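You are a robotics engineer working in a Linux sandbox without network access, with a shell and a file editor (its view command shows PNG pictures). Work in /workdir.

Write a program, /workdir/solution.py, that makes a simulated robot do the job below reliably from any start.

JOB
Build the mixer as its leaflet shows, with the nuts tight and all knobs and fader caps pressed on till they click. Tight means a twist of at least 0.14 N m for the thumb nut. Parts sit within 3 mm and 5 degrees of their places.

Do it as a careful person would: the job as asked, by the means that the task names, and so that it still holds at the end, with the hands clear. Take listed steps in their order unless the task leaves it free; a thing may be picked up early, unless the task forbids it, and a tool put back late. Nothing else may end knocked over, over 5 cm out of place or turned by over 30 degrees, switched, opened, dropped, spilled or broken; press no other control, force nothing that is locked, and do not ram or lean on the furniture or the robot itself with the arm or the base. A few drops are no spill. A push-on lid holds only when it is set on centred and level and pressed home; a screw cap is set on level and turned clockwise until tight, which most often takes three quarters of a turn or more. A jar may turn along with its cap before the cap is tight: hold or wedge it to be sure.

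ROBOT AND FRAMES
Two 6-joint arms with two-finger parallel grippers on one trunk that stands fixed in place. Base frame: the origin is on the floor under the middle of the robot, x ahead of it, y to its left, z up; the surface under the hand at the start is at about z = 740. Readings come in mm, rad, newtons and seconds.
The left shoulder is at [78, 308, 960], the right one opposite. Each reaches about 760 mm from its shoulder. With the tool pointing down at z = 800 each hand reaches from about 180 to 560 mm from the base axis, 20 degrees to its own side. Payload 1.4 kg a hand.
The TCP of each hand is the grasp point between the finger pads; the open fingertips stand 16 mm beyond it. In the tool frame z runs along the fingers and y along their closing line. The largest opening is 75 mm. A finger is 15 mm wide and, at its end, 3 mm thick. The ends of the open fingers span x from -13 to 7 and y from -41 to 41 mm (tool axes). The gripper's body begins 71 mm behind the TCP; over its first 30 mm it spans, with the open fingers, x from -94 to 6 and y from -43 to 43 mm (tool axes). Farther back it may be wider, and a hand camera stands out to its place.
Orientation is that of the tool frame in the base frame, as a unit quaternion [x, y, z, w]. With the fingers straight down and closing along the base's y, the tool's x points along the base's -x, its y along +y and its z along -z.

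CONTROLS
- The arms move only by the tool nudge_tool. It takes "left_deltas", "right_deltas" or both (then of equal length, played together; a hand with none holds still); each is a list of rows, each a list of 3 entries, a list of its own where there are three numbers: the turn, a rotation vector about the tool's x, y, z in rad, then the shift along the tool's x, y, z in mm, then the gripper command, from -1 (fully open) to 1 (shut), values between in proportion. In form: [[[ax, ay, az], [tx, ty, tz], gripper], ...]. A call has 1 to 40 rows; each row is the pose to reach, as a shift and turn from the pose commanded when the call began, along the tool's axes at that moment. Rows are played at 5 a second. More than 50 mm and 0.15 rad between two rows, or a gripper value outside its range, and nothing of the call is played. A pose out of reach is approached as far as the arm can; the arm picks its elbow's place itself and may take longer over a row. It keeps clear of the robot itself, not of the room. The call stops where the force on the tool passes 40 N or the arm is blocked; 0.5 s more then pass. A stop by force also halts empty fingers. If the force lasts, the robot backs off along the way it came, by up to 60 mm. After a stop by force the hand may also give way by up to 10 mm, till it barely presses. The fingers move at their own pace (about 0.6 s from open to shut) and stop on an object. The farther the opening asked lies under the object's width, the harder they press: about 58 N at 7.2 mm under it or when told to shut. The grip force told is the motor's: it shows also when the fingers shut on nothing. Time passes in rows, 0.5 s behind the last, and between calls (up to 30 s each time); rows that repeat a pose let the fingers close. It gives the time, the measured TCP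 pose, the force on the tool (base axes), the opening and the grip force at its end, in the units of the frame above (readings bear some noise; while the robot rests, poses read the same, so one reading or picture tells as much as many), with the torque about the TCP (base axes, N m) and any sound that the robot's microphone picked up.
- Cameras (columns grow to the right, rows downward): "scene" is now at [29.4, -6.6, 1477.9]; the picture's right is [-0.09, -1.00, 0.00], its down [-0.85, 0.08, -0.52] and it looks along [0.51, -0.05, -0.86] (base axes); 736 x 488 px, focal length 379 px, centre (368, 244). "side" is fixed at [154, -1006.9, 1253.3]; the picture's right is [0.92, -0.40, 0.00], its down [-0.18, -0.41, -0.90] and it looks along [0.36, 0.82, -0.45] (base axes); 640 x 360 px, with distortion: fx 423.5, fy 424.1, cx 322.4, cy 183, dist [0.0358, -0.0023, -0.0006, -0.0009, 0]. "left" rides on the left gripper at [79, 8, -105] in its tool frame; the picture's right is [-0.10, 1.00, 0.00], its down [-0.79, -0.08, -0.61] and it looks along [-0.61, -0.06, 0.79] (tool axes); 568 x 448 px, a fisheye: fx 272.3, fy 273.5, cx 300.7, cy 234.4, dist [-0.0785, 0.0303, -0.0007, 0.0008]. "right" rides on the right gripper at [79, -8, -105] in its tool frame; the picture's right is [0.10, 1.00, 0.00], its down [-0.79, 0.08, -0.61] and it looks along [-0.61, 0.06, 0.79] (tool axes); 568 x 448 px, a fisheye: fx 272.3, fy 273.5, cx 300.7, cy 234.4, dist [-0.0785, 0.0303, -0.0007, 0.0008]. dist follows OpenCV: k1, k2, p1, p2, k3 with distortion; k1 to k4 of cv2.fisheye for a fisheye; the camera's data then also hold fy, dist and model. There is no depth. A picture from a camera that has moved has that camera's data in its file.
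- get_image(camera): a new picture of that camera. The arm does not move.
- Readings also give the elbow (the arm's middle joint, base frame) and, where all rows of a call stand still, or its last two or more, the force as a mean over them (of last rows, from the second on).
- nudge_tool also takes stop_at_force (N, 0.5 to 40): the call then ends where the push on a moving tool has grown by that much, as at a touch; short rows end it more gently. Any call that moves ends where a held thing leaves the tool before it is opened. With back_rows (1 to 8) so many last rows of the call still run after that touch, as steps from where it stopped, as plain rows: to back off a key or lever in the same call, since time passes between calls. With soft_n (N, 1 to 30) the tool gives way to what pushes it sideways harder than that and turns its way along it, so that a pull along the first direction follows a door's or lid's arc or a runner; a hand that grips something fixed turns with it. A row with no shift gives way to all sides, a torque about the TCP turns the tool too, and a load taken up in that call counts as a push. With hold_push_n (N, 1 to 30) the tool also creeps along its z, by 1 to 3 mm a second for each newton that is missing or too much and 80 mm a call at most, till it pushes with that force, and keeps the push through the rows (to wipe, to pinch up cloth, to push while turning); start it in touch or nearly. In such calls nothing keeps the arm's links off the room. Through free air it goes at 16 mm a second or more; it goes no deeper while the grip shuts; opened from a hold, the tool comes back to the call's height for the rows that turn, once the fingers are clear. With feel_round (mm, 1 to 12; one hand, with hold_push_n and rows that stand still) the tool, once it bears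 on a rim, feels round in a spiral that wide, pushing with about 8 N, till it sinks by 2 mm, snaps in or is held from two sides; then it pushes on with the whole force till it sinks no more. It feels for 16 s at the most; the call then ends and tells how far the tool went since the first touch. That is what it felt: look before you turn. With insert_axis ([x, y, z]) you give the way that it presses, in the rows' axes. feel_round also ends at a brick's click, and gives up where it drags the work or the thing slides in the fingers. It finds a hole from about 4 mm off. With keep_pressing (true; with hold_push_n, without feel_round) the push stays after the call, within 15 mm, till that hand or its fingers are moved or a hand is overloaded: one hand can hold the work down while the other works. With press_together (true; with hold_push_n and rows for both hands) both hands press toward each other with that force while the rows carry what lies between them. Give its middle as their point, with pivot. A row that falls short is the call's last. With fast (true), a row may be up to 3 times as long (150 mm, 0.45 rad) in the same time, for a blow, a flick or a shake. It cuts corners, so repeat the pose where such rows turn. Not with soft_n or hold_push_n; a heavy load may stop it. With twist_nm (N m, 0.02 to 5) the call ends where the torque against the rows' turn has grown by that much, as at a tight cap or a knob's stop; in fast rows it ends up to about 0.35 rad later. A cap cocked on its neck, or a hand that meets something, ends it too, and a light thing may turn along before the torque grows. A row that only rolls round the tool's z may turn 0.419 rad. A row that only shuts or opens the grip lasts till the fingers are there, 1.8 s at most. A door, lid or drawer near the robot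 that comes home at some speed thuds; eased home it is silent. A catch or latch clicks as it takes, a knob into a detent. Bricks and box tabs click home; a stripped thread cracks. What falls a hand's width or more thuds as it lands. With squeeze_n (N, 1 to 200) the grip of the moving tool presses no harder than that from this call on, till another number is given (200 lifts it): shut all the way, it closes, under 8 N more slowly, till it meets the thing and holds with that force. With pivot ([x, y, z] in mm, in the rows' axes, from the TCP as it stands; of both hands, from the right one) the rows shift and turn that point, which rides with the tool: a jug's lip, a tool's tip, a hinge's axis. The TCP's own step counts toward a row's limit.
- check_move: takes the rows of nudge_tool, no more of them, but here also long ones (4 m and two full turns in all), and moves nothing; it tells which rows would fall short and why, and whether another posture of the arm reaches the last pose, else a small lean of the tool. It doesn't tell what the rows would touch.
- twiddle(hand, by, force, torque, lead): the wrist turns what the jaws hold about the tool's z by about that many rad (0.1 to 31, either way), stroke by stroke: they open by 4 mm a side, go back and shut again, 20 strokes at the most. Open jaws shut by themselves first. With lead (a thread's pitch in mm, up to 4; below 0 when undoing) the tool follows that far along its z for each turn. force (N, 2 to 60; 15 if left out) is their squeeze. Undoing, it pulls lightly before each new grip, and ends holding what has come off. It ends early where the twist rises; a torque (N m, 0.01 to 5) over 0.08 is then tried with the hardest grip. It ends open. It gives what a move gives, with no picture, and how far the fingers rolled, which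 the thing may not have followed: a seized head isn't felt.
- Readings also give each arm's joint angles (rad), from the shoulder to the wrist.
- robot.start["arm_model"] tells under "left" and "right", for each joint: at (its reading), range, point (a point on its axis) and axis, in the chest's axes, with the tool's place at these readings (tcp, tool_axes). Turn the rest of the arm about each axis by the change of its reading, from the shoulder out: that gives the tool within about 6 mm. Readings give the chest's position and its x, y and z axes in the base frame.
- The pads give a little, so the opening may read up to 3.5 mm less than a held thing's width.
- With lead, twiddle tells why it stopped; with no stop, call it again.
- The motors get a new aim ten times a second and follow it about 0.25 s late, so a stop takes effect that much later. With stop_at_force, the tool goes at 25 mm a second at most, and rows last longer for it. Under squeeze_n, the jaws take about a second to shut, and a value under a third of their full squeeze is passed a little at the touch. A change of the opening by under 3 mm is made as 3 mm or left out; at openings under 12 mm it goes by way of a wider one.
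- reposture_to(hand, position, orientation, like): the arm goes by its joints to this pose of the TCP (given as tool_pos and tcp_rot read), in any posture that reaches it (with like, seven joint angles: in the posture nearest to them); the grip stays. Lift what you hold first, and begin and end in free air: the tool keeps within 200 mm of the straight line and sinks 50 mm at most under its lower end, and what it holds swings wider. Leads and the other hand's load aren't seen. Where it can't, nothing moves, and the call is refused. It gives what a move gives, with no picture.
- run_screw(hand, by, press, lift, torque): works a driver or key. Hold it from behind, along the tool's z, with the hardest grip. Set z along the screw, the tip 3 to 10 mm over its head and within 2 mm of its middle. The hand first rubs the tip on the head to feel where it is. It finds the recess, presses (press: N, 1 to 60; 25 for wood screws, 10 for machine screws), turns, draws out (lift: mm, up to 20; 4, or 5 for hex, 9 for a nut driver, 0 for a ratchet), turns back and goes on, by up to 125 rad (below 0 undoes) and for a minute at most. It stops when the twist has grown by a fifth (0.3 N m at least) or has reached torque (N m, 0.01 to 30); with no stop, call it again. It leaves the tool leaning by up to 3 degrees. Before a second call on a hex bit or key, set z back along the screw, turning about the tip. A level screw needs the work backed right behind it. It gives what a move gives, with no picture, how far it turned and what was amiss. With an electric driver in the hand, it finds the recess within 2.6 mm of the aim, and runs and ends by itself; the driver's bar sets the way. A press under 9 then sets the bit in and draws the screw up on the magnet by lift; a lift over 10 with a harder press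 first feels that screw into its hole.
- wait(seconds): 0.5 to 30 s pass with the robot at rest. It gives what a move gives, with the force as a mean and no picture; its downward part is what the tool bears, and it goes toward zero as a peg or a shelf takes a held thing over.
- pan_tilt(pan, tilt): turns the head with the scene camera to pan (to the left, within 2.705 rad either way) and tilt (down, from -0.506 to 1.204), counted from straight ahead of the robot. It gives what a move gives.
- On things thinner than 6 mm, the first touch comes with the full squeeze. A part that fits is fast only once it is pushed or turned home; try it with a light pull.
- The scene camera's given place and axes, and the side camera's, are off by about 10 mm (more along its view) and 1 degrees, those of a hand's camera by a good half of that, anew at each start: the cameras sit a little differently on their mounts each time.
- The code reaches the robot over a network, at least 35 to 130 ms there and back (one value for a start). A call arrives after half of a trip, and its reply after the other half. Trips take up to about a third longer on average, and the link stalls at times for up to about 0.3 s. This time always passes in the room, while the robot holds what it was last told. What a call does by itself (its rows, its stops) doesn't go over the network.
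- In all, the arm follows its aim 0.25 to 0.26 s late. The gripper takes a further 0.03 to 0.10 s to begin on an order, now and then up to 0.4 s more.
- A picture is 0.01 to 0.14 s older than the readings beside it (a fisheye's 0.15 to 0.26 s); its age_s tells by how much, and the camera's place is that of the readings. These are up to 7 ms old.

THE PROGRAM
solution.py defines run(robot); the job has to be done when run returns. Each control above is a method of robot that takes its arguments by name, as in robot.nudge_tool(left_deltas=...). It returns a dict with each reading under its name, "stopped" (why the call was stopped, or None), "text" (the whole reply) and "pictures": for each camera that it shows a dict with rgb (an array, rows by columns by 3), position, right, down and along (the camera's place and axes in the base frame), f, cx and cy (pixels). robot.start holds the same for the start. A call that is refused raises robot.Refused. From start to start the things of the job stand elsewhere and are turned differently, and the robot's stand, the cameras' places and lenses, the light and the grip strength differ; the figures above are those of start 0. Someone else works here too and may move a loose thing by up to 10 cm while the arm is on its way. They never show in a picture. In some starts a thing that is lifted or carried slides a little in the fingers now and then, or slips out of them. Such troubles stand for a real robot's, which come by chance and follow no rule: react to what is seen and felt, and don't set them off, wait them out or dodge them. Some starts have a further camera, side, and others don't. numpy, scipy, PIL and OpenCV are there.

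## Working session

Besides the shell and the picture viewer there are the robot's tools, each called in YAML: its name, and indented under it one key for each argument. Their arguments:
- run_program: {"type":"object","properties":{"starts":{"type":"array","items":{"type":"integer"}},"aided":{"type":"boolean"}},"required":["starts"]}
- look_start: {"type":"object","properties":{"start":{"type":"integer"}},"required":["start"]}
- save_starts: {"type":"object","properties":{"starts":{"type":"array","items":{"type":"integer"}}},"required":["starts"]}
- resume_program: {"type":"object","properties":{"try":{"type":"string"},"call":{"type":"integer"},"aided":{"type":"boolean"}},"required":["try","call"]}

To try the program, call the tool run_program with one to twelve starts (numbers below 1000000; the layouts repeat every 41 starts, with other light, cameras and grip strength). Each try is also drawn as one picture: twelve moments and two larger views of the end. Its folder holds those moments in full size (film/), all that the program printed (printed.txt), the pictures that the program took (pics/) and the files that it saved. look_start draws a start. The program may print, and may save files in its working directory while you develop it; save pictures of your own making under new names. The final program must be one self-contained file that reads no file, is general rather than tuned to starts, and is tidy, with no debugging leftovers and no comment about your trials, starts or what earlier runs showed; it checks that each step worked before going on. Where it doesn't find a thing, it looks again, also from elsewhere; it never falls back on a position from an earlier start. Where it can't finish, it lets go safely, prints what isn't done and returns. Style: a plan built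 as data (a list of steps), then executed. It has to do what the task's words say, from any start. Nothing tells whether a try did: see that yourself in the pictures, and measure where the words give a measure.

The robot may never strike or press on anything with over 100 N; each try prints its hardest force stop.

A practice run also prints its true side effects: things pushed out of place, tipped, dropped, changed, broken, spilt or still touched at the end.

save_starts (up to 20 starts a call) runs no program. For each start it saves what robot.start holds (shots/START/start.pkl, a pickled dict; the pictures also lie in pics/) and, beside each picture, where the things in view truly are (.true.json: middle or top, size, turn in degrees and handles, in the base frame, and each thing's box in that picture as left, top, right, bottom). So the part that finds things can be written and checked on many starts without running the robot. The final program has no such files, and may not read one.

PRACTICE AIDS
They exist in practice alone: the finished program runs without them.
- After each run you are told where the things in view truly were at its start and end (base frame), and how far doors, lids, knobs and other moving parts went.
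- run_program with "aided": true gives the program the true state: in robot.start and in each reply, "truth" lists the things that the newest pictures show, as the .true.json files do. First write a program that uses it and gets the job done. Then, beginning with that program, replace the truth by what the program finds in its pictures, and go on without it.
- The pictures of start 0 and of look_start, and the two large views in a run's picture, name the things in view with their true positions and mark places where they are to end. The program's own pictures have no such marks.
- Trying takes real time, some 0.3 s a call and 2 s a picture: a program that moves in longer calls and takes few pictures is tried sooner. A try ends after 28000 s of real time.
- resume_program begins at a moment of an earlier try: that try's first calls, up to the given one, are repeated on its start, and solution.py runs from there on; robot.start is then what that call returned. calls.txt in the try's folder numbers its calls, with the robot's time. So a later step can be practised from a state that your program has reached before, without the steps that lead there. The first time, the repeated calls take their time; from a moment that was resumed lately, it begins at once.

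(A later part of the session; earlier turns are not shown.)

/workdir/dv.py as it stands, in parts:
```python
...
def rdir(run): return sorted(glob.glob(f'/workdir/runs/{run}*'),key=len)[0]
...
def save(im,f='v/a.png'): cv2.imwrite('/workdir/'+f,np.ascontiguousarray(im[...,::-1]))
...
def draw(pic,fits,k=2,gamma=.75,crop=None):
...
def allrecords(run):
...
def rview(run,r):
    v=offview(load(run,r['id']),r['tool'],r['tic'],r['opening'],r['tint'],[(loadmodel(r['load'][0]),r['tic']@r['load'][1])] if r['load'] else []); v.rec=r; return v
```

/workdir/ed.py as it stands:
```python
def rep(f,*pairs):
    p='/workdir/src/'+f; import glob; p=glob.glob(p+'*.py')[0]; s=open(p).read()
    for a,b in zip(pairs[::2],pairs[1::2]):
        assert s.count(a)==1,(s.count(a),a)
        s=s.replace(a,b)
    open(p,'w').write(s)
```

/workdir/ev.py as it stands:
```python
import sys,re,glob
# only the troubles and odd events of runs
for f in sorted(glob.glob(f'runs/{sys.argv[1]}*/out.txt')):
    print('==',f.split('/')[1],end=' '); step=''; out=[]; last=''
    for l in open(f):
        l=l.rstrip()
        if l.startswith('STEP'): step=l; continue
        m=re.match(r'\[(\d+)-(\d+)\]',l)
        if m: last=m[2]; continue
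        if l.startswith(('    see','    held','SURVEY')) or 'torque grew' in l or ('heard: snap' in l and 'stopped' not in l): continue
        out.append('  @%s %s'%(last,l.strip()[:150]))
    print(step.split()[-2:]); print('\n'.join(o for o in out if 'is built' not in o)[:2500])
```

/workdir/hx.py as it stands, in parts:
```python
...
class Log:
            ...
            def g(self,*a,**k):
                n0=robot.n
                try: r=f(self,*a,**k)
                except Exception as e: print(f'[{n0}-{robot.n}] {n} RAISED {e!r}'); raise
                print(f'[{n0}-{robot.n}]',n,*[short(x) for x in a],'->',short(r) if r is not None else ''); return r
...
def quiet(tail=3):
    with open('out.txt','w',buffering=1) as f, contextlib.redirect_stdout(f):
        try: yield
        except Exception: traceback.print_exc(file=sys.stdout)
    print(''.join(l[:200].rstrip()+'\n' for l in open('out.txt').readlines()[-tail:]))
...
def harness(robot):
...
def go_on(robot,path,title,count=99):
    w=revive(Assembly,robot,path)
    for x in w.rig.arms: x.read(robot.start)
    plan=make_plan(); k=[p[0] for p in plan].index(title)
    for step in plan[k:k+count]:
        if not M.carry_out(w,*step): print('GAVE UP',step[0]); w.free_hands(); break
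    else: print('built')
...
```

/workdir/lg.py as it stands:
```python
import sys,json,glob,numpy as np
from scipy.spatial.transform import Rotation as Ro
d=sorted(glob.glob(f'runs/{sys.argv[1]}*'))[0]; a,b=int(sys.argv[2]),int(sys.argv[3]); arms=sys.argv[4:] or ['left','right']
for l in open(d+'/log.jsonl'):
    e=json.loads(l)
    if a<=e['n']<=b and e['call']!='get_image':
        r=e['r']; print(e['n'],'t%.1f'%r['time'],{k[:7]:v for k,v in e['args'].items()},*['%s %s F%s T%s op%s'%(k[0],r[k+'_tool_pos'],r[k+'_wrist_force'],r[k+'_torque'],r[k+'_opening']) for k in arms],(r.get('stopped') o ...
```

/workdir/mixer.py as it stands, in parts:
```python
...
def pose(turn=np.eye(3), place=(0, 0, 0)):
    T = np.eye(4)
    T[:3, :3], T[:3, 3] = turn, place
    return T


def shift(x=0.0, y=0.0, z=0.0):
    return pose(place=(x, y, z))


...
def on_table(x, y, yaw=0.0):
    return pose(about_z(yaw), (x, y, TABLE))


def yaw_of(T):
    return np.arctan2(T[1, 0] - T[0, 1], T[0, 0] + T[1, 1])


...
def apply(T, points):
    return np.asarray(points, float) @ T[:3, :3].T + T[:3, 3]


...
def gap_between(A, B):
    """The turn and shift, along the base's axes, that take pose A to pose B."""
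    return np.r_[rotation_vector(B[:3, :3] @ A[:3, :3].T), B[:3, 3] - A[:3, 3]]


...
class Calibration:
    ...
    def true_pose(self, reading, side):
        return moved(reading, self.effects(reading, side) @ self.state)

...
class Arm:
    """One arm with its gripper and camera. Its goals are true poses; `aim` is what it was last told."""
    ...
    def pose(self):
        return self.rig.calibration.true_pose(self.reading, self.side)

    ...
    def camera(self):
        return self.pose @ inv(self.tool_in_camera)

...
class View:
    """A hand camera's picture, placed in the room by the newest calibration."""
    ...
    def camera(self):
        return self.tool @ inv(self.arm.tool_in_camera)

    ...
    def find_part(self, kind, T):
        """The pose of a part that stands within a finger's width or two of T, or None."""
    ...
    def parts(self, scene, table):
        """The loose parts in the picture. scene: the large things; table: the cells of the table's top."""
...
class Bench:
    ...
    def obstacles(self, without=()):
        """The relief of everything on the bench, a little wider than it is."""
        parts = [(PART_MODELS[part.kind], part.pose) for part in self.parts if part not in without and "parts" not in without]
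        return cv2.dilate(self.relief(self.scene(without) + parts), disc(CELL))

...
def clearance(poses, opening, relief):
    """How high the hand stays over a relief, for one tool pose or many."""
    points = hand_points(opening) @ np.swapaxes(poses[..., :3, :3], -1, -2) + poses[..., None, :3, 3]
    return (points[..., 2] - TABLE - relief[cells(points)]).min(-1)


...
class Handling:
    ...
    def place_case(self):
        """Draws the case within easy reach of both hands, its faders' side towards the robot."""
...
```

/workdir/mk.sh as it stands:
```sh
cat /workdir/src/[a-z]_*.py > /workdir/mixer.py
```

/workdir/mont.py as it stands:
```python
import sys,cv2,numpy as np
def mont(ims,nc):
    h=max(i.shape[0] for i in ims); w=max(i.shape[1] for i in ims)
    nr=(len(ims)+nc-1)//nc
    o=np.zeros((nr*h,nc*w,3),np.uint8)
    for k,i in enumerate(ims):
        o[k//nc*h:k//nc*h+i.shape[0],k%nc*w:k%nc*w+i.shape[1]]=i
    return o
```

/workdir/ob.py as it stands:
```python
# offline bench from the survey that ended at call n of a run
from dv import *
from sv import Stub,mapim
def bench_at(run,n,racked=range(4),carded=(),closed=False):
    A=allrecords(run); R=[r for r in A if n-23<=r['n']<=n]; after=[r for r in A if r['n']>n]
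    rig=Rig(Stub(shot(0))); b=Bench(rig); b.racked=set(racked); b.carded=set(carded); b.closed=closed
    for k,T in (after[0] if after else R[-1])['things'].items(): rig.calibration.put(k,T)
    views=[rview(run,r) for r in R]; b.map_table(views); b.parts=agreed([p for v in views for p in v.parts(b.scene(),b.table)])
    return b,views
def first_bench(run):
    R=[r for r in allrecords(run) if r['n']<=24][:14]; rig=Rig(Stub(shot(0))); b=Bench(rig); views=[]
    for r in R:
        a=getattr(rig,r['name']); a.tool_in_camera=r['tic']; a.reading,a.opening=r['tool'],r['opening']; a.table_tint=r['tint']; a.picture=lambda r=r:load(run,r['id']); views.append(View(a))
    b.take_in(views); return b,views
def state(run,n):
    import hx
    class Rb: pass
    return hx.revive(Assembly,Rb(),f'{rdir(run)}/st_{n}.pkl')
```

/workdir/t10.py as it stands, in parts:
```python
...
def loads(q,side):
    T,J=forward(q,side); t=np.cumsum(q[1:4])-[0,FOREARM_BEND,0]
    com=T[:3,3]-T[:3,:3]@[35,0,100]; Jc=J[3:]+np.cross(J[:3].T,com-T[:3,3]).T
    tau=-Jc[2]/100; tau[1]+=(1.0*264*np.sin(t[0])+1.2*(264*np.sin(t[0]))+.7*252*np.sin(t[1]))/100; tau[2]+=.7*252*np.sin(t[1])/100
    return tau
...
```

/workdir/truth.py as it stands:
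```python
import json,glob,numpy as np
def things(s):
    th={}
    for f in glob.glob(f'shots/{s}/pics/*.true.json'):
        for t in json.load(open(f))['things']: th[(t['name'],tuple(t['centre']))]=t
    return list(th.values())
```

```bash
cd /workdir; python3 ev.py 050 | grep -v "grip #\|see card" | cut -c1-170
```

```text
== 050_start50 ['#1013', 't2061']
  @167 DROPPED 0 #172 [470. 447. 846.]
  @167 card of channel 1: the card was dropped on purpose
  @176 LEG #198 [494.1 440.6 773.1] ypr[-75.8  -0.1  84.5] left y52 dir [ 0.95  0.17 -0.26] tilt14 -> [580. 140. 746.] ypr[160.   0.  90.]
  @215 LEG #215 [580. 140. 746.] ypr[160.   0.  90.] left y-38 dir [ 0.65  0.11 -0.75] tilt50 -> [460. 220. 770.] ypr[-80.   0.   0.]
  @219 #220 stopped in row 6 (left hand): the force on the tool changed by as much as was asked; the commanded pose now lies on the row's line, as far along 
  @236 LEG #236 [460. 220. 770.] ypr[-80.   0.   0.] left y-18 dir [ 0.    0.28 -0.96] tilt16 -> False
== 050_start59 ['#1016', 't2110']
  @110 DROPPED 0 #116 [581. 395. 848.]
  @110 card of channel 1: the card was dropped on purpose
  @120 LEG #142 [586.1 448.2 750.3] ypr[-79.8  -0.4 -88.2] left y-38 dir [-0.85  0.15 -0.5 ] tilt30 -> [420. 420. 770.] ypr[-80.   0.   0.]
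  @164 LEG #164 [420. 420. 770.] ypr[-80.   0.   0.] left y-18 dir [ 0.    0.28 -0.96] tilt16 -> False
  @592 red gain knob 2: the red part is not where it was
  @829 #835 stopped in row 4 (left hand): the force on the tool changed by as much as was asked; the commanded pose now lies on the row's line, as far along 
  @829 #836 stopped in row 3 (left hand): the force on the tool changed by as much as was asked; the commanded pose now lies on the row's line, as far along 
  @836 fader cap 1: the left hand met something
  @840 #868 stopped in row 4 (left hand): the force on the tool changed by as much as was asked; the commanded pose now lies on the row's line, as far along 
  @840 #869 stopped in row 4 (left hand): the force on the tool changed by as much as was asked; the commanded pose now lies on the row's line, as far along 
  @869 fader cap 1: the left hand met something
  @920 #925 stopped in row 4 (left hand): the force on the tool changed by as much as was asked; the commanded pose now lies on the row's line, as far along 
  @920 #926 stopped in row 4 (left hand): the force on the tool changed by as much as was asked; the commanded pose now lies on the row's line, as far along 
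  @926 fader cap 2: the left hand met something
== 050_start60 ['#989', 't1982']
  @117 DROPPED 0 #123 [628. 356. 845.]
  @117 card of channel 1: the card was dropped on purpose
  @127 LEG #149 [646. 358. 775.] ypr[-93.1   0.3   2.4] left y-18 dir [ 0.    0.47 -0.88] tilt28 -> False
  @288 thumb nut 1: the nut part is not where it was
== 050_start61 ['#962', 't1993']
  @156 DROPPED 0 #161 [558. 382. 843.]
  @156 card of channel 1: the card was dropped on purpose
  @165 LEG #187 [552.6 439.8 748.6] ypr[-67.6   0.1 -89.2] left y-38 dir [-0.74  0.   -0.67] tilt41 -> [420. 460. 770.] ypr[-80.   0.   0.]
  @208 LEG #208 [420. 460. 770.] ypr[-80.   0.   0.] left y-18 dir [ 0.    0.28 -0.96] tilt16 -> False
== 050_start62 ['#1024', 't2078']
  @163 DROPPED 0 #168 [616. 413. 847.]
  @163 card of channel 1: the card was dropped on purpose
  @172 LEG #194 [637.5 417.9 796.9] ypr[-75.7  -0.2   1.8] left y-18 dir [ 0.    0.47 -0.88] tilt28 -> False
  @596 red gain knob 2: the red part is not where it was
== 050_start63 ['#873', 't1824']
  @89 case in front of the robot: the cap part is not where it was
  @174 DROPPED 0 #179 [580. 399. 844.]
  @174 card of channel 1: the card was dropped on purpose
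  @183 LEG #205 [606.5 403.6 774.1] ypr[-79.2  -0.1   2.1] left y-18 dir [ 0.    0.34 -0.94] tilt20 -> False
  @998 fader cap 3: the cap part is out of reach
  @1144 fader cap 3: the cap part is out of reach
  @1197 fader cap 3: the case is not to be seen
  @1343 fader cap 3: the cap part is out of reach
  @1489 fader cap 3: the cap part is out of reach
  @1511 fader cap 3: the cap part is out of reach
  @1564 fader cap 3: the cap part is out of reach
  @1565 Not done: fader cap 3, last look
```

```bash
cd /workdir && grep SURVEY runs/050_start63/out.txt | sed -n '1p;2p;3p;4p;5p;9p' | cut -c1-480; sed -n '/STEP fader cap 3/,$p' runs/050_start63/out.txt | grep -v "    see" | cut -c1-200 | head -30; grep -n "cap(" runs/050_start63/out.txt | grep -E "pick|set_down|draw_in" | cut -c1-120 | head -12
```

```text
SURVEY #24 case(576.8,71.8,740.0;-85.9) rack(616.7,333.5,740.0;-79.5) plate(699.8,-267.8,740.0;179.1) red(414,218) blue(421,145) nut(441,-10) red(391,-93) red(529,-131) cap(411,75) yellow(529,-197) blue(456,316) nut(484,-164) nut(394,279) nut(407,325) black(478,-385) blue(418,383) cap(516,-268) cap(745,-101)
SURVEY #115 case(577.6,73.5,740.0;-85.8) rack(616.7,335.7,740.0;-79.4) plate(701.5,-266.7,740.0;179.1) cap(421,25) red(430,-214) red(415,220) nut(485,-163) yellow(531,-195) blue(456,318) nut(391,281) cap(521,-263) nut(387,-186) red(387,-248) blue(366,238) black(481,-384) blue(418,385) nut(409,327) cap(746,-99)
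SURVEY #205 case(449.1,9.9,740.0;-85.6) rack(616.8,336.5,740.0;-79.2) plate(702.3,-266.6,740.0;179.2) red(415,220) red(433,-215) nut(392,281) red(389,-246) nut(473,-187) cap(396,-306) nut(387,-184) yellow(531,-195) blue(456,320) blue(418,385) black(483,-383) nut(409,327) blue(367,238) cap(521,-263) cap(749,-100)
SURVEY #904 case(452.5,12.2,740.0;-85.3) rack(617.3,338.2,740.0;101.1) cap(752,-98)
SURVEY #935 case(452.1,11.7,740.0;-85.4) rack(617.3,338.1,740.0;101.0) cap(753,-96)
SURVEY #1051 case(451.8,11.5,740.0;-85.4) rack(617.4,338.2,740.0;101.1) cap(750,-97)
STEP fader cap 3 #873 t1824
SURVEY #904 case(452.5,12.2,740.0;-85.3) rack(617.3,338.2,740.0;101.1) cap(752,-98)
[873-904] draw_in cap(759,-95) -> 
SURVEY #935 case(452.1,11.7,740.0;-85.4) rack(617.3,338.1,740.0;101.0) cap(753,-96)
[904-935] draw_in cap(758,-91) -> 
SURVEY #967 case(451.9,11.5,740.0;-85.4) rack(617.3,338.2,740.0;101.0) cap(751,-98)
[935-967] draw_in cap(760,-92) -> 
SURVEY #998 case(452.0,11.5,740.0;-85.4) rack(617.2,337.8,740.0;-78.9) cap(750,-98)
[967-998] draw_in cap(758,-92) -> 
fader cap 3: the cap part is out of reach
[998-998] free_hands -> 
SURVEY #1020 case(451.9,11.4,740.0;-85.4) rack(617.1,338.0,740.0;-79.0) cap(748,-97)
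SURVEY #1051 case(451.8,11.5,740.0;-85.4) rack(617.4,338.2,740.0;101.1) cap(750,-97)
[1020-1051] draw_in cap(757,-93) -> 
SURVEY #1082 case(451.8,11.5,740.0;-85.4) rack(617.3,337.8,740.0;101.1) cap(750,-95)
[1051-1082] draw_in cap(758,-94) -> 
SURVEY #1113 case(451.7,11.4,740.0;-85.4) rack(617.3,337.9,740.0;101.1) cap(747,-99)
[1082-1113] draw_in cap(757,-93) -> 
SURVEY #1144 case(451.7,11.4,740.0;-85.5) rack(617.2,337.5,740.0;-79.1) cap(750,-96)
[1113-1144] draw_in cap(755,-94) -> 
fader cap 3: the cap part is out of reach
[1144-1144] free_hands -> 
SURVEY #1166 case(451.6,11.3,740.0;-85.5) rack(617.8,337.7,740.0;101.0) cap(749,-97)
[1166-1197] draw_in RAISED Trouble('the case is not to be seen')
fader cap 3: the case is not to be seen
[1197-1197] free_hands -> 
SURVEY #1219 case(451.6,11.2,740.0;-85.5) rack(617.6,338.0,740.0;101.0) cap(748,-97)
SURVEY #1250 case(451.5,11.0,740.0;-85.5) rack(617.1,336.9,740.0;-79.1) cap(747,-99)
[1219-1250] draw_in cap(755,-93) -> 
SURVEY #1281 case(451.5,11.0,740.0;-85.5) rack(617.5,336.4,740.0;100.9) cap(760,-92)
38:[115-121] pick cap(425,29) T(r,8,w13,tilt4) -> 
313:[824-832] pick cap(402,-307) T(r,18,w13,tilt16) -> 
325:[850-856] pick cap(524,-261) T(r,10,w13,tilt8) -> 
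354:[873-904] draw_in cap(759,-95) -> 
370:[904-935] draw_in cap(758,-91) -> 
386:[935-967] draw_in cap(760,-92) -> 
403:[967-998] draw_in cap(758,-92) -> 
438:[1020-1051] draw_in cap(757,-93) -> 
453:[1051-1082] draw_in cap(758,-94) -> 
468:[1082-1113] draw_in cap(757,-93) -> 
484:[1113-1144] draw_in cap(755,-94) -> 
539:[1219-1250] draw_in cap(755,-93) -> 
```

```bash
cd /workdir && sed -n '/STEP fader cap 1/,/STEP fader cap 3/p' runs/050_start59/out.txt | grep -v "    see\|    held" | cut -c1-220 | head -40; python3 lg.py 050_start59 829 837 left | cut -c1-170
```

```text
STEP fader cap 1 #829 t1826
    #835 stopped in row 4 (left hand): the force on the tool changed by as much as was asked; the commanded pose now lies on the row's line, as far along as th
    #836 stopped in row 3 (left hand): the force on the tool changed by as much as was asked; the commanded pose now lies on the row's line, as far along as th
[829-836] pick RAISED Trouble('the left hand met something')
fader cap 1: the left hand met something
[836-840] free_hands -> 
SURVEY #862 case(431.0,5.5,740.0;-92.0) rack(616.8,330.2,740.0;99.9) cap(406,196) cap(359,204) cap(464,-389)
    #868 stopped in row 4 (left hand): the force on the tool changed by as much as was asked; the commanded pose now lies on the row's line, as far along as th
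    #869 stopped in row 4 (left hand): the force on the tool changed by as much as was asked; the commanded pose now lies on the row's line, as far along as th
[862-869] pick RAISED Trouble('the left hand met something')
fader cap 1: the left hand met something
[869-873] free_hands -> 
SURVEY #895 case(431.1,5.7,740.0;-92.0) rack(616.8,330.7,740.0;99.9) cap(406,196) cap(359,205) cap(464,-389)
[895-901] pick cap(405,196) T(l,1,w13,tilt0) -> 
[901-905] hover L(op12.1) case (-69.0,-38.0,63.0;0.0) 12 2.00 -> (430.3,6.4,740.3;-91.9)
[901-915] thread L(op12.1) cap@-69,-38 -> (430.3,6.4,740.3;-91.9)
    #916  heard: snap
[915-916] press L(op12.1) (396.2,76.7,814.0;-97.0) 8 -> True
[920-920] height_on_pin vl (-71.7,-28.5,244.2;-177.2) cap@-69,-38 -> 0.40
STEP fader cap 2 #920 t1962
    #925 stopped in row 4 (left hand): the force on the tool changed by as much as was asked; the commanded pose now lies on the row's line, as far along as th
    #926 stopped in row 4 (left hand): the force on the tool changed by as much as was asked; the commanded pose now lies on the row's line, as far along as th
[920-926] pick RAISED Trouble('the left hand met something')
fader cap 2: the left hand met something
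[926-930] free_hands -> 
SURVEY #952 case(430.8,6.0,740.0;-92.0) rack(616.6,330.8,740.0;100.0) cap(359,205) cap(463,-387)
[952-958] pick cap(357,207) T(l,6,w24,tilt0) -> 
[958-963] hover L(op23.3) case (-23.0,-38.0,63.0;0.0) 12 2.00 -> (430.6,7.7,740.1;-91.9)
[958-980] thread L(op23.3) cap@-23,-38 -> (430.6,7.7,740.1;-91.9)
    #982  heard: snap
[980-982] press L(op23.3) (393.9,31.6,813.4;82.6) 9 -> True
[986-986] height_on_pin vl (36.7,-43.3,233.0;-85.0) cap@-23,-38 -> -1.07
STEP fader cap 3 #986 t2063
830 t1830.5 {'right_d': 17} l [340.9, 403.7, 946.4] F[0.8, -0.8, 0.7] T[0.02, 0.0, -0.02] op29.0 
831 t1833.3 {'left_de': 11} l [367.4, 188.1, 805.1] F[-0.4, -0.2, 1.5] T[-0.01, 0.03, -0.01] op25.1 
833 t1834.9 {'left_de': 3} l [367.1, 187.9, 777.1] F[-2.3, 0.6, 0.7] T[0.02, -0.01, 0.03] op25.1 
834 t1836.1 {'left_de': 2} l [368.2, 188.3, 776.6] F[-4.9, 0.7, 1.8] T[0.01, -0.09, 0.02] op25.1 
835 t1837.7 {'left_de': 4, 'stop_at': 20} l [367.6, 185.5, 768.6] F[-0.7, 1.5, 2.1] T[-0.01, 0.09, -0.03] op25.1 stopped in row 4 (left hand): the force on the tool chang
836 t1838.9 {'left_de': 5, 'stop_at': 12} l [366.4, 185.7, 768.4] F[-2.1, 3.0, 3.5] T[-0.33, -0.14, -0.05] op25.1 stopped in row 3 (left hand): the force on the tool chan
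837 t1840.2 {'left_de': 3} l [368.1, 187.6, 769.1] F[-2.0, 1.6, 2.8] T[-0.25, -0.13, -0.03] op25.1 
```

```bash
cd /workdir && cat > t73.py <<'E'
from dv import *
import sys
run=sys.argv[1]; ns=list(map(int,sys.argv[2:]))
A=allrecords(run); ims=[]
for n in ns:
    r=min(A,key=lambda r:abs(r['n']-n)); v=rview(run,r); print(r['n'],r['id'],r['tool'][:3,3],r['opening'])
    ims.append(draw(v.picture,[],k=1.2))
save(np.hstack(ims))
E
python3 t73.py 050_start59 832 922 955
```

```text
832 895 [357.94 203.94 805.24] 25.1
922 986 [359.44 203.71 804.37] 25.3
954 1019 [358.18 204.26 804.01] 36.1
```

View /workdir/v/a.png

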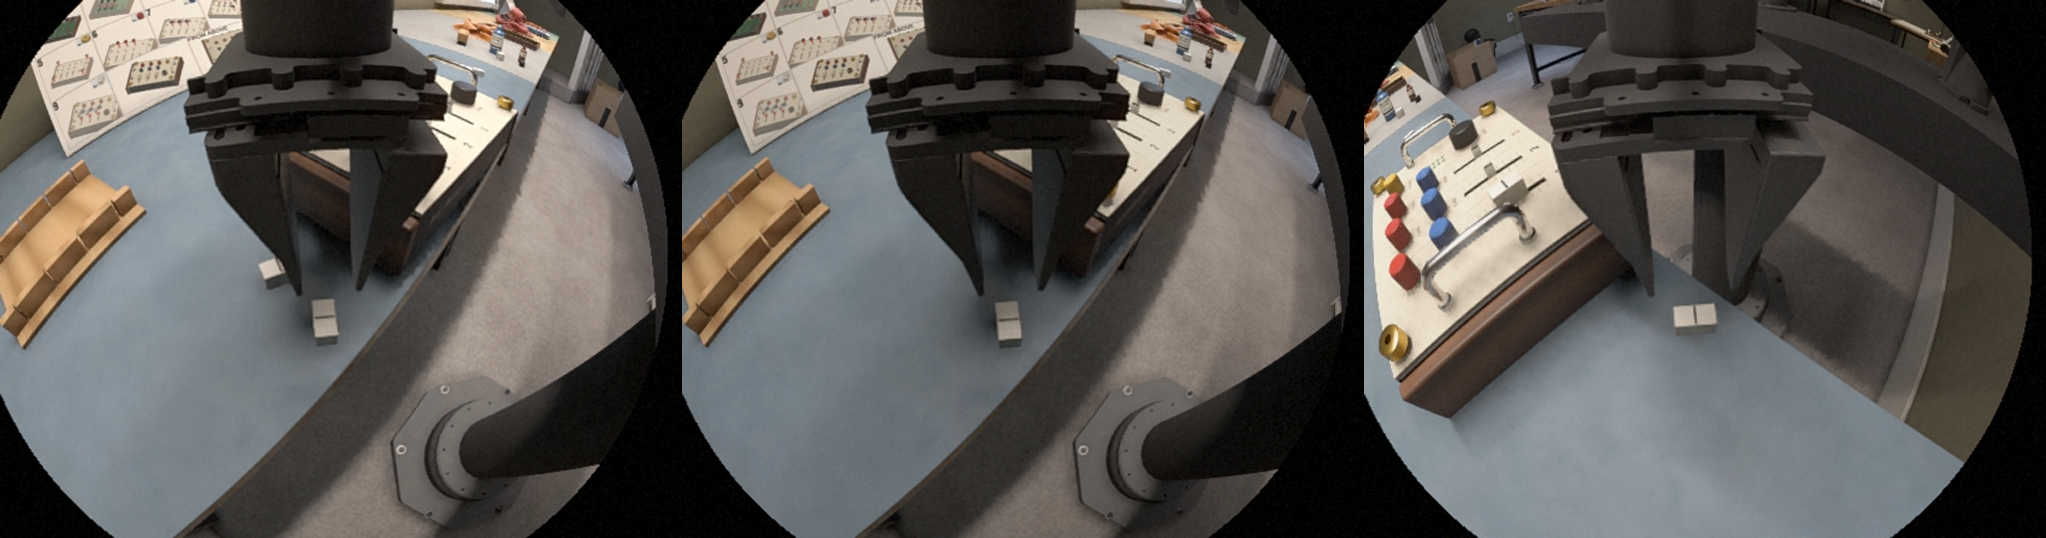

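```bash
cd /workdir && cat > t74.py <<'E'
from ob import *
run='050_start59'; w=state(run,920); b=w.bench; A=allrecords(run)
r=[r for r in A if r['n']==922][0]; v=rview(run,r)
f=b.fit(v,'case',r['things']['case'],20); C=v.camera@f.pose; print(f.quality,gap_between(r['things']['case'],C))
tool=r['tool']; print('tilt',np.arccos(-tool[2,2])/DEG,'x axis',tool[:3,0],'tool',tool[:3,3])
for dz in (36,45):
    T=shift(z=-dz)@tool
    for name,p in (('handle end',(-111,-36,85)),('handle end2',(-115,-36,85)),('handle mid',(-111,0,85)),('nut',(-111,-76,65)),('corner',(-137,-90,48))): print(dz,name,apply(inv(T)@C,p).round(1))
    print(clearance(T,25,b.obstacles([p for p in b.parts])))
E
python3 t74.py; python3 lg.py 050_start59 921 927 left | cut -c1-150
```

```text
0.7058823529411765 [ 0.08 -0.02  0.02  2.2  14.62 -3.  ]
tilt 0.4324596497001107 x axis [-0.74  0.68  0.  ] tool [359.44 203.71 804.37]
36 handle end [-80.2 -32.5 -61.7]
36 handle end2 [-77.6 -29.6 -61.9]
36 handle mid [-107.    -8.4  -62.2]
36 nut [-49.8 -58.1 -41.1]
36 corner [-21.4 -47.1 -25.8]
9.004314500693113
45 handle end [-80.2 -32.4 -70.7]
45 handle end2 [-77.5 -29.5 -70.9]
45 handle mid [-106.9   -8.3  -71.2]
45 nut [-49.8 -58.  -50.1]
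45 corner [-21.4 -47.1 -34.8]
0.004314500693112677
921 t1965.5 {'left_de': 12} l [369.5, 187.4, 804.2] F[0.0, -0.5, 0.6] T[0.0, -0.01, 0.03] op25.3 
923 t1967.0 {'left_de': 3} l [369.8, 190.9, 776.6] F[-0.2, 0.2, 1.4] T[-0.01, -0.03, 0.06] op25.3 
924 t1968.0 {'left_de': 2} l [368.7, 189.8, 775.7] F[-1.0, 1.2, -0.4] T[-0.03, -0.02, 0.01] op25.3 
925 t1969.6 {'left_de': 4, 'stop_at': 20} l [367.5, 188.2, 768.0] F[0.8, 0.7, 2.4] T[-0.23, -0.02, -0.03] op25.3 stopped in row 4 (left hand): the for
926 t1970.9 {'left_de': 5, 'stop_at': 12} l [366.5, 187.5, 768.0] F[0.1, 1.9, 2.6] T[-0.53, -0.21, 0.01] op25.1 stopped in row 4 (left hand): the forc
927 t1972.2 {'left_de': 3} l [366.6, 188.0, 768.6] F[-2.0, 1.3, 1.2] T[-0.04, 0.06, 0.02] op25.3 
```

```bash
cd /workdir && python3 - <<'E'
from ed import rep
rep('c','(-70, -80, 7, 4, 24)','(-70, -89, 7, 4, 24)')
E
sh mk.sh; python3 lg.py 050_start63 874 883 right | cut -c1-190; python3 lg.py 050_start63 905 913 right | cut -c1-190;  python3 t73.py 050_start63 876 907; grep -l "draw_in" runs/*/out.txt
```

```text
874 t1830.7 {'right_d': 25} r [737.9, -131.5, 779.9] F[-3.8, -1.1, 1.2] T[-0.02, 0.03, -0.01] op0.0 
876 t1832.9 {'right_d': 7} r [739.4, -129.9, 761.7] F[-2.1, -0.9, 1.9] T[-0.01, 0.03, 0.02] op0.0 
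877 t1833.9 {'right_d': 2} r [738.9, -129.6, 743.9] F[-9.8, -2.9, 3.4] T[0.01, -0.06, 0.01] op0.0 
878 t1837.8 {'right_d': 17} r [704.3, -147.2, 727.0] F[-0.8, -0.3, 0.3] T[-0.02, -0.05, 0.04] op0.0 
879 t1839.0 {'right_d': 3} r [705.9, -145.5, 729.1] F[3.5, 1.2, -1.5] T[0.07, 0.06, -0.01] op0.0 
880 t1840.1 {'right_d': 3, 'squeeze': 200} r [705.7, -145.6, 728.2] F[-1.4, -0.7, 1.2] T[0.0, 0.04, 0.0] op0.0 
881 t1842.3 {'right_d': 8} r [693.0, -156.4, 840.4] F[-6.0, -1.8, 0.3] T[0.01, -0.03, 0.01] op0.0 
882 t1849.1 {'right_d': 31} r [304.0, -406.9, 949.9] F[2.1, -1.3, 0.3] T[0.05, -0.03, -0.02] op0.0 
883 t1852.0 {'left_de': 12, 'right_d': 12} r [395.7, -98.5, 934.0] F[-1.8, -2.2, -0.7] T[-0.01, 0.03, -0.03] op0.0 
905 t1883.4 {'right_d': 23} r [744.1, -127.5, 778.4] F[-4.0, -1.1, 1.2] T[-0.01, 0.02, 0.06] op0.0 
907 t1885.6 {'right_d': 7} r [747.0, -123.7, 760.6] F[0.6, -0.8, 1.1] T[0.01, 0.05, -0.01] op0.0 
908 t1886.5 {'right_d': 2} r [746.0, -124.0, 743.8] F[-4.1, 0.0, 2.8] T[0.0, 0.11, 0.02] op0.0 
909 t1890.5 {'right_d': 17} r [702.2, -124.6, 724.5] F[3.6, 0.7, -2.4] T[-0.01, 0.0, 0.02] op0.0 
910 t1891.7 {'right_d': 3} r [704.4, -123.4, 726.3] F[-3.0, -1.5, 1.1] T[0.03, 0.0, 0.02] op0.0 
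911 t1892.8 {'right_d': 3, 'squeeze': 200} r [704.4, -123.3, 726.3] F[-2.4, -0.7, 1.6] T[0.03, -0.01, 0.0] op0.0 
912 t1895.2 {'right_d': 9} r [686.7, -117.5, 839.6] F[2.7, -0.2, -1.5] T[-0.01, -0.05, -0.02] op0.0 
913 t1900.2 {'right_d': 22} r [302.6, -406.8, 950.1] F[-0.2, 0.4, -0.8] T[0.03, -0.01, -0.02] op0.0 
875 937 [749.35 -99.04 806.87] 0.0
906 968 [755.38 -95.51 806.11] 0.0
runs/036_start17/out.txt
runs/038_start17/out.txt
runs/050_start63/out.txt
```

View /workdir/v/a.png

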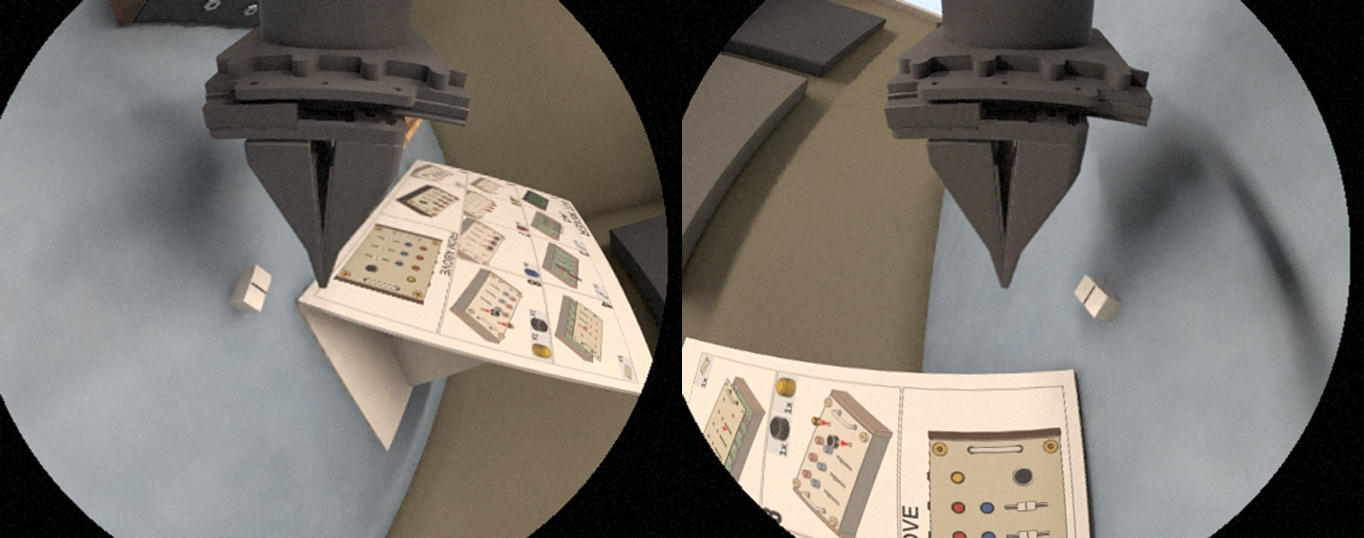

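```bash
cd /workdir && cat > t75.py <<'E'
from ob import *
from scipy.spatial.transform import Rotation as Ro
run='050_start63'; w=state(run,873); b=w.bench; A=allrecords(run); cal=w.rig.calibration
L={}
for l in open(rdir(run)+'/log.jsonl'):
    e=json.loads(l); r=e['r']
    if 'right_tool_pos' in r: L[e['n']]=pose(Ro.from_quat(r['right_tcp_rot']).as_matrix(),r['right_tool_pos'])
print(cal.state[12:24].round(3))
for n in (875,906,937,969,1022,1053):
    r=min(A,key=lambda r:abs(r['n']-n)); n=r['n']; v=rview(run,r)
    T=v.find_part('cap',on_table(755,-95,b.parts[0].pose[1,0] and yaw_of(b.parts[0].pose)))
    if T is None: print(n,None); continue
    f=Fit(v.picture,PART_MODELS['cap']+GROUND,inv(v.camera)@T,(1e-3,1e-3,.5,30,30,30),[v.fingers],reaches=(4,3,2,2,2),spacing=1.5)
    W=v.camera@f.pose; print(n,'grounded',T[:3,3].round(1),'yaw %.0f'%(yaw_of(T)/DEG),'free',W[:3,3].round(1),'q%.2f'%f.quality,'cam',v.camera[:3,3].round(),'tips',*[apply(cal.true_pose(L[k],-1),(1.2,0,16)).round(1) for k in range(n+1,n+5) if k in L])
for n in (829,830,831,832,854,855,856): print(n,L[n][:3,3],gap_between(L[n],cal.true_pose(L[n],-1)).round(3))
print(gap_between(L[878],cal.true_pose(L[878],-1)).round(3))
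E
python3 t75.py
```

```text
[ 0.05 -0.01 -0.03 -0.1   0.04  0.01  0.    0.    0.    0.03  0.01 -0.01]
875 grounded [759.5 -94.9 740. ] yaw 32 free [759.3 -95.5 740.8] q0.70 cam [ 721. -212.  889.] tips [762.9 -92.1 779.5] [762.6 -91.7 761.7] [ 730.1 -110.9  745.6] [ 731.5 -109.1  747.7]
906 grounded [758.3 -91.2 740. ] yaw 33 free [758.2 -91.1 740.1] q0.60 cam [656. -14. 869.] tips [771.6 -88.9 780. ] [770.8 -89.1 763. ] [728.4 -91.2 745.1] [730.4 -89.9 747.1]
937 grounded [759.5 -92.4 740. ] yaw 32 free [759.6 -92.5 740. ] q0.58 cam [656. -14. 869.] tips [771.  -90.5 777.3] [771.2 -89.7 763. ] [770.  -91.3 761.7] [726.7 -93.1 744.8]
969 grounded [757.8 -91.5 740. ] yaw 31 free [757.7 -91.5 740.1] q0.57 cam [655. -16. 870.] tips [769.2 -90.3 777.3] [769.  -90.2 763. ] [726.6 -91.8 745.3] [726.6 -91.8 745. ]
1022 grounded [757.  -93.1 740. ] yaw 32 free [756.3 -92.9 740.7] q0.70 cam [634. -37. 868.] tips [760.7 -90.2 779.2] [759.7 -90.9 762.2] [ 724.  -100.9  744.8] [ 724.5 -100.5  744.9]
1053 grounded [757.8 -93.6 740. ] yaw 30 free [757.7 -93.8 740.2] q0.71 cam [ 721. -211.  889.] tips [760.1 -90.3 780. ] [759.3 -90.2 763.2] [ 727.5 -111.3  744.7] [ 727.8 -112.3  744.4]
829 [ 364.6 -315.5  772.4] [-0.04 -0.13  0.03 34.27  8.28  5.28]
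830 [ 363.7 -315.7  757.1] [-0.04 -0.13  0.03 34.85  8.28  5.15]
831 [ 363.7 -315.7  756.6] [-0.04 -0.13  0.03 34.87  8.28  5.14]
832 [ 363.4 -315.5  756. ] [-0.04 -0.13  0.03 34.88  8.29  5.08]
854 [ 495.  -279.   758.2] [-0.03 -0.12  0.04 29.87 18.39  1.58]
855 [ 493.5 -279.7  757.4] [-0.03 -0.12  0.04 29.94 18.2   1.53]
856 [ 493.6 -279.5  758.3] [-0.03 -0.12  0.04 29.95 18.19  1.7 ]
[ 0.01 -0.12  0.01 13.72 31.24 27.8 ]
```

```bash
cd /workdir && python3 - <<'E'
from ed import rep
rep('h','''        arm.move(*shift(z=-6) @ poses, step=5, rest=2)
''','''        for depth in range(5, 35, 4):
            arm.move(shift(z=-depth) @ poses[0], step=3, rest=3)
            if gap_between(poses[0], arm.pose)[5] > 3.5 - depth:
                break
        arm.move(*shift(z=-depth) @ poses, step=5, rest=2)
''')
E
sh mk.sh; cat > solution.py <<'E'
import sys; sys.path.insert(0,'/workdir')
from hx import *
def run(robot):
  with quiet(40):
    robot=harness(robot)
    om=Arm.move
    def move(self,*g,**k):
        r=om(self,*g,**k)
        if sys._getframe(1).f_code.co_name=='draw_in': print('  mv #%d'%robot.n,apply(g[-1],(1.2,0,16)).round(1),apply(self.pose,(1.2,0,16)).round(1),self.force); View(self)
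        return r
    Arm.move=move
    go_on(robot,'/workdir/runs/050_start63/st_873.pkl','fader cap 3',1)
E
ls runs/050_start63 | head -50 | tr '\n' ' '
```

```text
calls.txt film film.png log.jsonl out.txt pics printed.txt q.txt solution.py st_0.pkl st_169.pkl st_228.pkl st_249.pkl st_277.pkl st_297.pkl st_348.pkl st_401.pkl st_456.pkl st_513.pkl st_586.pkl st_614.pkl st_645.pkl st_673.pkl st_702.pkl st_729.pkl st_766.pkl st_796.pkl st_824.pkl st_850.pkl st_873.pkl st_s1020.pkl st_s1051.pkl st_s1082.pkl st_s1113.pkl st_s1144.pkl st_s115.pkl st_s1166.pkl st_s1197.pkl st_s1219.pkl st_s1250.pkl st_s1281.pkl st_s1312.pkl st_s1343.pkl st_s1365.pkl st_s1396.pkl st_s1427.pkl st_s1458.pkl st_s1489.pkl st_s1511.pkl st_s1533.pkl 
```

resume_program:
  try: "050_start63"
  call: 873
  aided: true

```text
start 63: the program ran to its end; ended at 2325 s after 328 calls; force stops 0; side effects: none; picture: runs/051_start63/film.png
truly, at the start (base frame, mm): mixer case middle [565.0, 57.0, 770.0], turned -88.0 degrees; channel card middle [601.0, 383.0, 776.0], turned -81.0 degrees; channel card middle [621.0, 252.0, 776.0], turned -81.0 degrees; channel card middle [608.0, 339.0, 776.0], turned -81.0 degrees; main card middle [614.0, 296.0, 776.0], turned -81.0 degrees; faceplate middle [674.0, -287.0, 758.0], turned 177.0 degrees; thumb nut middle [403.0, 314.0, 746.0], turned 32.0 degrees; thumb nut middle [385.0, 270.0, 746.0], turned -56.0 degrees; thumb nut middle [425.0, -20.0, 746.0], turned 56.0 degrees; thumb nut middle [462.0, -176.0, 746.0], turned 48.0 degrees; red knob middle [406.0, 207.0, 749.0], turned 26.0 degrees; red knob middle [371.0, -102.0, 749.0], turned 31.0 degrees; red knob middle [508.0, -144.0, 749.0], turned -167.0 degrees;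 blue knob middle [450.0, 305.0, 749.0], turned 152.0 degrees; blue knob middle [411.0, 135.0, 749.0], turned 167.0 degrees; blue knob middle [413.0, 371.0, 749.0], turned 62.0 degrees
truly, at the end (base frame, mm): mixer case middle [434.0, -2.0, 770.0], turned -87.0 degrees; channel card middle [431.0, 67.0, 778.0], turned -87.0 degrees; channel card middle [435.0, -25.0, 778.0], turned -87.0 degrees; channel card middle [433.0, 21.0, 778.0], turned -87.0 degrees; main card middle [437.0, -70.0, 778.0], turned -87.0 degrees; faceplate middle [434.0, -1.0, 808.0], turned -88.0 degrees; thumb nut middle [505.0, 112.0, 799.0], turned -7.0 degrees; thumb nut middle [354.0, 106.0, 799.0], turned -58.0 degrees; thumb nut middle [515.0, -109.0, 799.0], turned 2.0 degrees; thumb nut middle [363.0, -116.0, 799.0], turned -3.0 degrees; red knob middle [483.0, 69.0, 803.0], turned 105.0 degrees; red knob middle [487.0, -22.0, 803.0], turned 36.0 degrees; red knob middle [485.0, 23.0, 803.0], turned -70.0 degrees; blue knob middle [447.0, 22.0, 803.0], turned 36.0 degrees; blue knob middle [449.0, -24.0, 803.0], turned 52.0 degrees; blue knob middle [445.0, 67.0, 803.0], turned -8.0 degrees
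ump [ 0.1 -0.8] res [-0.2 -1.   0.9] [ 0.2  0.1 -0.1]
    see rack l #264 q0.87 288  jump [-0.   0.4] res [ 0.6  1.3 -0.3] [ 0.  -0.2 -0.1]
    see rack l #264 q0.88 262  jump [-0.3 -0.7] res [-1.  -2.   1.2] [0.4 0.  0. ]
    see rack l #264 q0.84 217  jump [0.1 0.3] res [ 1.5  1.5 -1. ] [-0.  -0.2 -0.2]
SURVEY #264 case(451.7,11.4,740.0;-85.4) rack(617.2,338.2,740.0;-79.0) cap(670,-112)
[228-264] draw_in cap(716,-98) ->
[264-270] pick cap(676,-110) T(r,53,w24,tilt40) ->
[270-279] set_down R(op37.1) (383.9,6.0,792.0;-85.4) ->
fader cap 3: the cap part is out of reach
[279-280] free_hands ->
    see case l #302 q0.76 637  jump [ 0. -0.] res [-0.1  0.1  0.7] [-0.1  0.1 -0.1]
    see case l #302 q0.81 599  jump [-0.  0.] res [ 0.  -0.5  1.1] [-0.1  0.   0. ]
    see case l #302 q0.81 536  jump [-0.  0.] res [-1.1  0.5  1.7] [ 0.   0.2 -0. ]
    see case r #302 q0.83 639  jump [0. 0.] res [ 0.5 -0.5  0.2] [-0.1  0.  -0.1]
    see case r #302 q0.84 440  jump [-0. -0.] res [-0.5 -1.4  1. ] [-0.1  0.  -0.2]
    see case r #302 q0.82 633  jump [0. 0.] res [1.2 0.4 0.7] [ 0.1  0.1 -0.1]
    see case r #302 q0.84 546  jump [-0. -0.] res [-1.4 -0.7  0. ] [ 0.1 -0.1  0.3]
    see rack l #302 q0.91 378  jump [ 0.2 -0.1] res [0.6 0.1 1.6] [ 0.2 -0.  -0. ]
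    see rack l #302 q0.84 267  jump [-0.1 -0. ] res [0.6 1.6 1.6] [ 0.4 -0.3  0.1]
    see rack l #302 q0.84 349  jump [-0.  -0.1] res [-0.1 -0.2  0.3] [ 0.1  0.  -0.1]
    see rack l #302 q0.89 290  jump [0.1 0.1] res [0.7 1.  0.4] [ 0. -0. -0.]
    see rack l #302 q0.88 256  jump [-0.2 -0.2] res [-1.6 -1.   1.1] [0.3 0.  0.2]
    see rack l #302 q0.86 222  jump [-0.   0.1] res [ 0.4  0.6 -0.8] [-0.  -0.1 -0.2]
SURVEY #302 case(451.7,11.4,740.0;-85.4) rack(617.2,337.9,740.0;-79.0) cap(384,6)
    see case r #304 q0.84 722  jump [0.1 0.2] res [0.4 1.1 0.3] [-0.   0.1  0.1]
[302-308] pick cap(382,9) T(r,0,w24,tilt0) ->
    see case r #310 q0.82 797  jump [0.2 0.1] res [ 0.8 -0.1  0.2] [-0.1  0.1  0. ]
    see case r #314 q0.81 776  jump [0.3 0.3] res [0.5 0.8 0.7] [-0.   0.2  0. ]
[308-314] hover R(op23.5) case (23.0,-38.0,63.0;0.0) 12 2.00 -> (452.8,12.7,740.7;-85.4)
    held (-2.7,3.6,1.1)
    held (-0.7,0.3,-8.6)
[308-322] thread R(op23.5) cap@23,-38 -> (452.8,12.7,740.7;-85.4)
    #324  heard: snap
[322-324] press R(op23.5) (417.3,-14.5,815.5;33.6) 0 -> True
    see case r #328 q0.81 794  jump [0.1 0.2] res [0.3 0.4 0.6] [-0.   0.1 -0. ]
[328-328] height_on_pin vr (-45.0,-41.4,230.7;81.0) cap@23,-38 -> -0.37
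built
```

```bash
cd /workdir && grep -v "    see" runs/051_start63/out.txt | cut -c1-150 | head -70
```

```text
STEP fader cap 3 #0 t0
  mv #5 [762.1 -93.5 747.6] [766.5 -91.5 753.9] [-2.  -0.6  1.8]
  mv #7 [ 729.4 -113.4  747.6] [ 730.2 -112.2  745.4] [ 3.5  2.1 -2.7]
SURVEY #34 case(452.2,12.2,740.0;-85.3) rack(616.9,338.6,740.0;101.0) cap(753,-98)
[0-34] draw_in cap(760,-96) -> 
  mv #39 [769.7 -92.5 747.6] [773.7 -91.1 753.4] [-2.6 -0.6  3.9]
  mv #41 [729.5 -93.9 747.6] [730.1 -92.5 745.5] [ 2.8  0.4 -1.9]
SURVEY #68 case(451.9,11.8,740.0;-85.4) rack(616.9,338.2,740.0;-79.0) cap(751,-93)
[34-68] draw_in cap(760,-93) -> 
  mv #74 [769.6 -91.4 747.6] [773.2 -91.9 753.4] [-1.3  0.7  3.1]
  mv #76 [727.5 -93.6 747.6] [727.9 -94.4 745.9] [ 3.   0.8 -2.2]
SURVEY #103 case(451.7,11.6,740.0;-85.4) rack(617.1,338.6,740.0;101.0) cap(750,-99)
[68-103] draw_in cap(758,-92) -> 
  mv #108 [760.7 -93.2 747.6] [764.3 -93.3 753.7] [-2.8  0.2  3.2]
  mv #110 [ 728.  -113.2  747.6] [ 729.5 -114.7  746.6] [ 3.4  1.2 -2.6]
SURVEY #137 case(451.8,11.5,740.0;-85.4) rack(617.1,337.8,740.0;-79.0) cap(750,-98)
[103-137] draw_in cap(758,-96) -> 
fader cap 3: the cap part is out of reach
[137-137] free_hands -> 
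SURVEY #159 case(451.8,11.5,740.0;-85.4) rack(617.1,338.1,740.0;-79.0) cap(749,-97)
  mv #165 [761.5 -90.1 747.6] [765.7 -88.5 753.4] [2.  0.9 1.5]
  mv #167 [ 727.  -110.7  747.6] [ 726.5 -111.5  745.2] [ 3.6  1.7 -2.5]
SURVEY #194 case(451.7,11.5,740.0;-85.4) rack(617.2,338.4,740.0;101.1) cap(748,-96)
[159-194] draw_in cap(757,-93) -> 
  mv #199 [769.3 -89.9 747.6] [771.8 -89.9 752.1] [-2.8 -0.5  3. ]
  mv #201 [725.3 -92.5 747.6] [729.8 -92.1 754.1] [ 3.2 -0.6  0.3]
SURVEY #228 case(451.7,11.5,740.0;-85.4) rack(617.0,337.9,740.0;101.1) cap(712,-103)
[194-228] draw_in cap(755,-91) -> 
  mv #233 [731.8 -92.5 747.5] [734.8 -92.6 750.7] [-2.4  0.2  1.5]
  mv #235 [731.8 -92.5 743.5] [735.7 -92.3 749. ] [-2.7 -0.5  2.8]
  mv #237 [ 685.8 -106.5  743.5] [ 693.4 -104.8  751.3] [2.8 1.7 1.4]
SURVEY #264 case(451.7,11.4,740.0;-85.4) rack(617.2,338.2,740.0;-79.0) cap(670,-112)
[228-264] draw_in cap(716,-98) -> 
[264-270] pick cap(676,-110) T(r,53,w24,tilt40) -> 
[270-279] set_down R(op37.1) (383.9,6.0,792.0;-85.4) -> 
fader cap 3: the cap part is out of reach
[279-280] free_hands -> 
SURVEY #302 case(451.7,11.4,740.0;-85.4) rack(617.2,337.9,740.0;-79.0) cap(384,6)
[302-308] pick cap(382,9) T(r,0,w24,tilt0) -> 
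[308-314] hover R(op23.5) case (23.0,-38.0,63.0;0.0) 12 2.00 -> (452.8,12.7,740.7;-85.4)
    held (-2.7,3.6,1.1)
    held (-0.7,0.3,-8.6)
[308-322] thread R(op23.5) cap@23,-38 -> (452.8,12.7,740.7;-85.4)
    #324  heard: snap
[322-324] press R(op23.5) (417.3,-14.5,815.5;33.6) 0 -> True
[328-328] height_on_pin vr (-45.0,-41.4,230.7;81.0) cap@23,-38 -> -0.37
built
```

```bash
cd /workdir && python3 - <<'E'
from ed import rep
rep('h','''        for depth in range(5, 35, 4):
            arm.move(shift(z=-depth) @ poses[0], step=3, rest=3)
            if gap_between(poses[0], arm.pose)[5] > 3.5 - depth:
                break
''','''        for depth in range(6, 26, 3):  # so far out, friction alone holds the hand some 7 mm over its aim
            arm.move(shift(z=-depth) @ poses[0], step=3, rest=3)
            sunk = gap_between(arm.pose, poses[0])[5]
            if sunk > 7 or depth - sunk > 14:
                break
''')
rep('i','''        self.place_case()
        for _ in range(4):''','''        self.place_case()
        for _ in range(6):''')
E
sh mk.sh; sed -i 's/quiet(40)/quiet(1)/' solution.py
```

```text
(no output)
```

resume_program:
  try: "050_start63"
  call: 873
  aided: true

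```text
start 63: the program ran to its end; ended at 2082 s after 176 calls; force stops 0; side effects: none; picture: runs/052_start63/film.png
truly, at the start (base frame, mm): mixer case middle [565.0, 57.0, 770.0], turned -88.0 degrees; channel card middle [601.0, 383.0, 776.0], turned -81.0 degrees; channel card middle [621.0, 252.0, 776.0], turned -81.0 degrees; channel card middle [608.0, 339.0, 776.0], turned -81.0 degrees; main card middle [614.0, 296.0, 776.0], turned -81.0 degrees; faceplate middle [674.0, -287.0, 758.0], turned 177.0 degrees; thumb nut middle [403.0, 314.0, 746.0], turned 32.0 degrees; thumb nut middle [385.0, 270.0, 746.0], turned -56.0 degrees; thumb nut middle [425.0, -20.0, 746.0], turned 56.0 degrees; thumb nut middle [462.0, -176.0, 746.0], turned 48.0 degrees; red knob middle [406.0, 207.0, 749.0], turned 26.0 degrees; red knob middle [371.0, -102.0, 749.0], turned 31.0 degrees; red knob middle [508.0, -144.0, 749.0], turned -167.0 degrees; blue knob middle [450.0, 305.0, 749.0], turned 152.0 degrees; blue knob middle [411.0, 135.0, 749.0], turned 167.0 degrees; blue knob middle [413.0, 371.0, 749.0], turned 62.0 degrees
truly, at the end (base frame, mm): mixer case middle [434.0, -2.0, 770.0], turned -87.0 degrees; channel card middle [431.0, 67.0, 778.0], turned -87.0 degrees; channel card middle [435.0, -25.0, 778.0], turned -87.0 degrees; channel card middle [433.0, 21.0, 778.0], turned -87.0 degrees; faceplate middle [434.0, -1.0, 808.0], turned -88.0 degrees; thumb nut middle [505.0, 112.0, 799.0], turned -7.0 degrees; thumb nut middle [354.0, 106.0, 799.0], turned -58.0 degrees; thumb nut middle [515.0, -109.0, 799.0], turned 2.0 degrees; thumb nut middle [363.0, -116.0, 799.0], turned -3.0 degrees; red knob middle [483.0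, 69.0, 803.0], turned 105.0 degrees; red knob middle [487.0, -22.0, 803.0], turned 36.0 degrees; red knob middle [485.0, 23.0, 803.0], turned -70.0 degrees; blue knob middle [447.0, 22.0, 803.0], turned 36.0 degrees; blue knob middle [449.0, -24.0, 803.0], turned 52.0 degrees; blue knob middle [445.0, 67.0, 803.0], turned -8.0 degrees; yellow knob middle [489.0, -68.0, 803.0], turned 159.0 degrees
built
```

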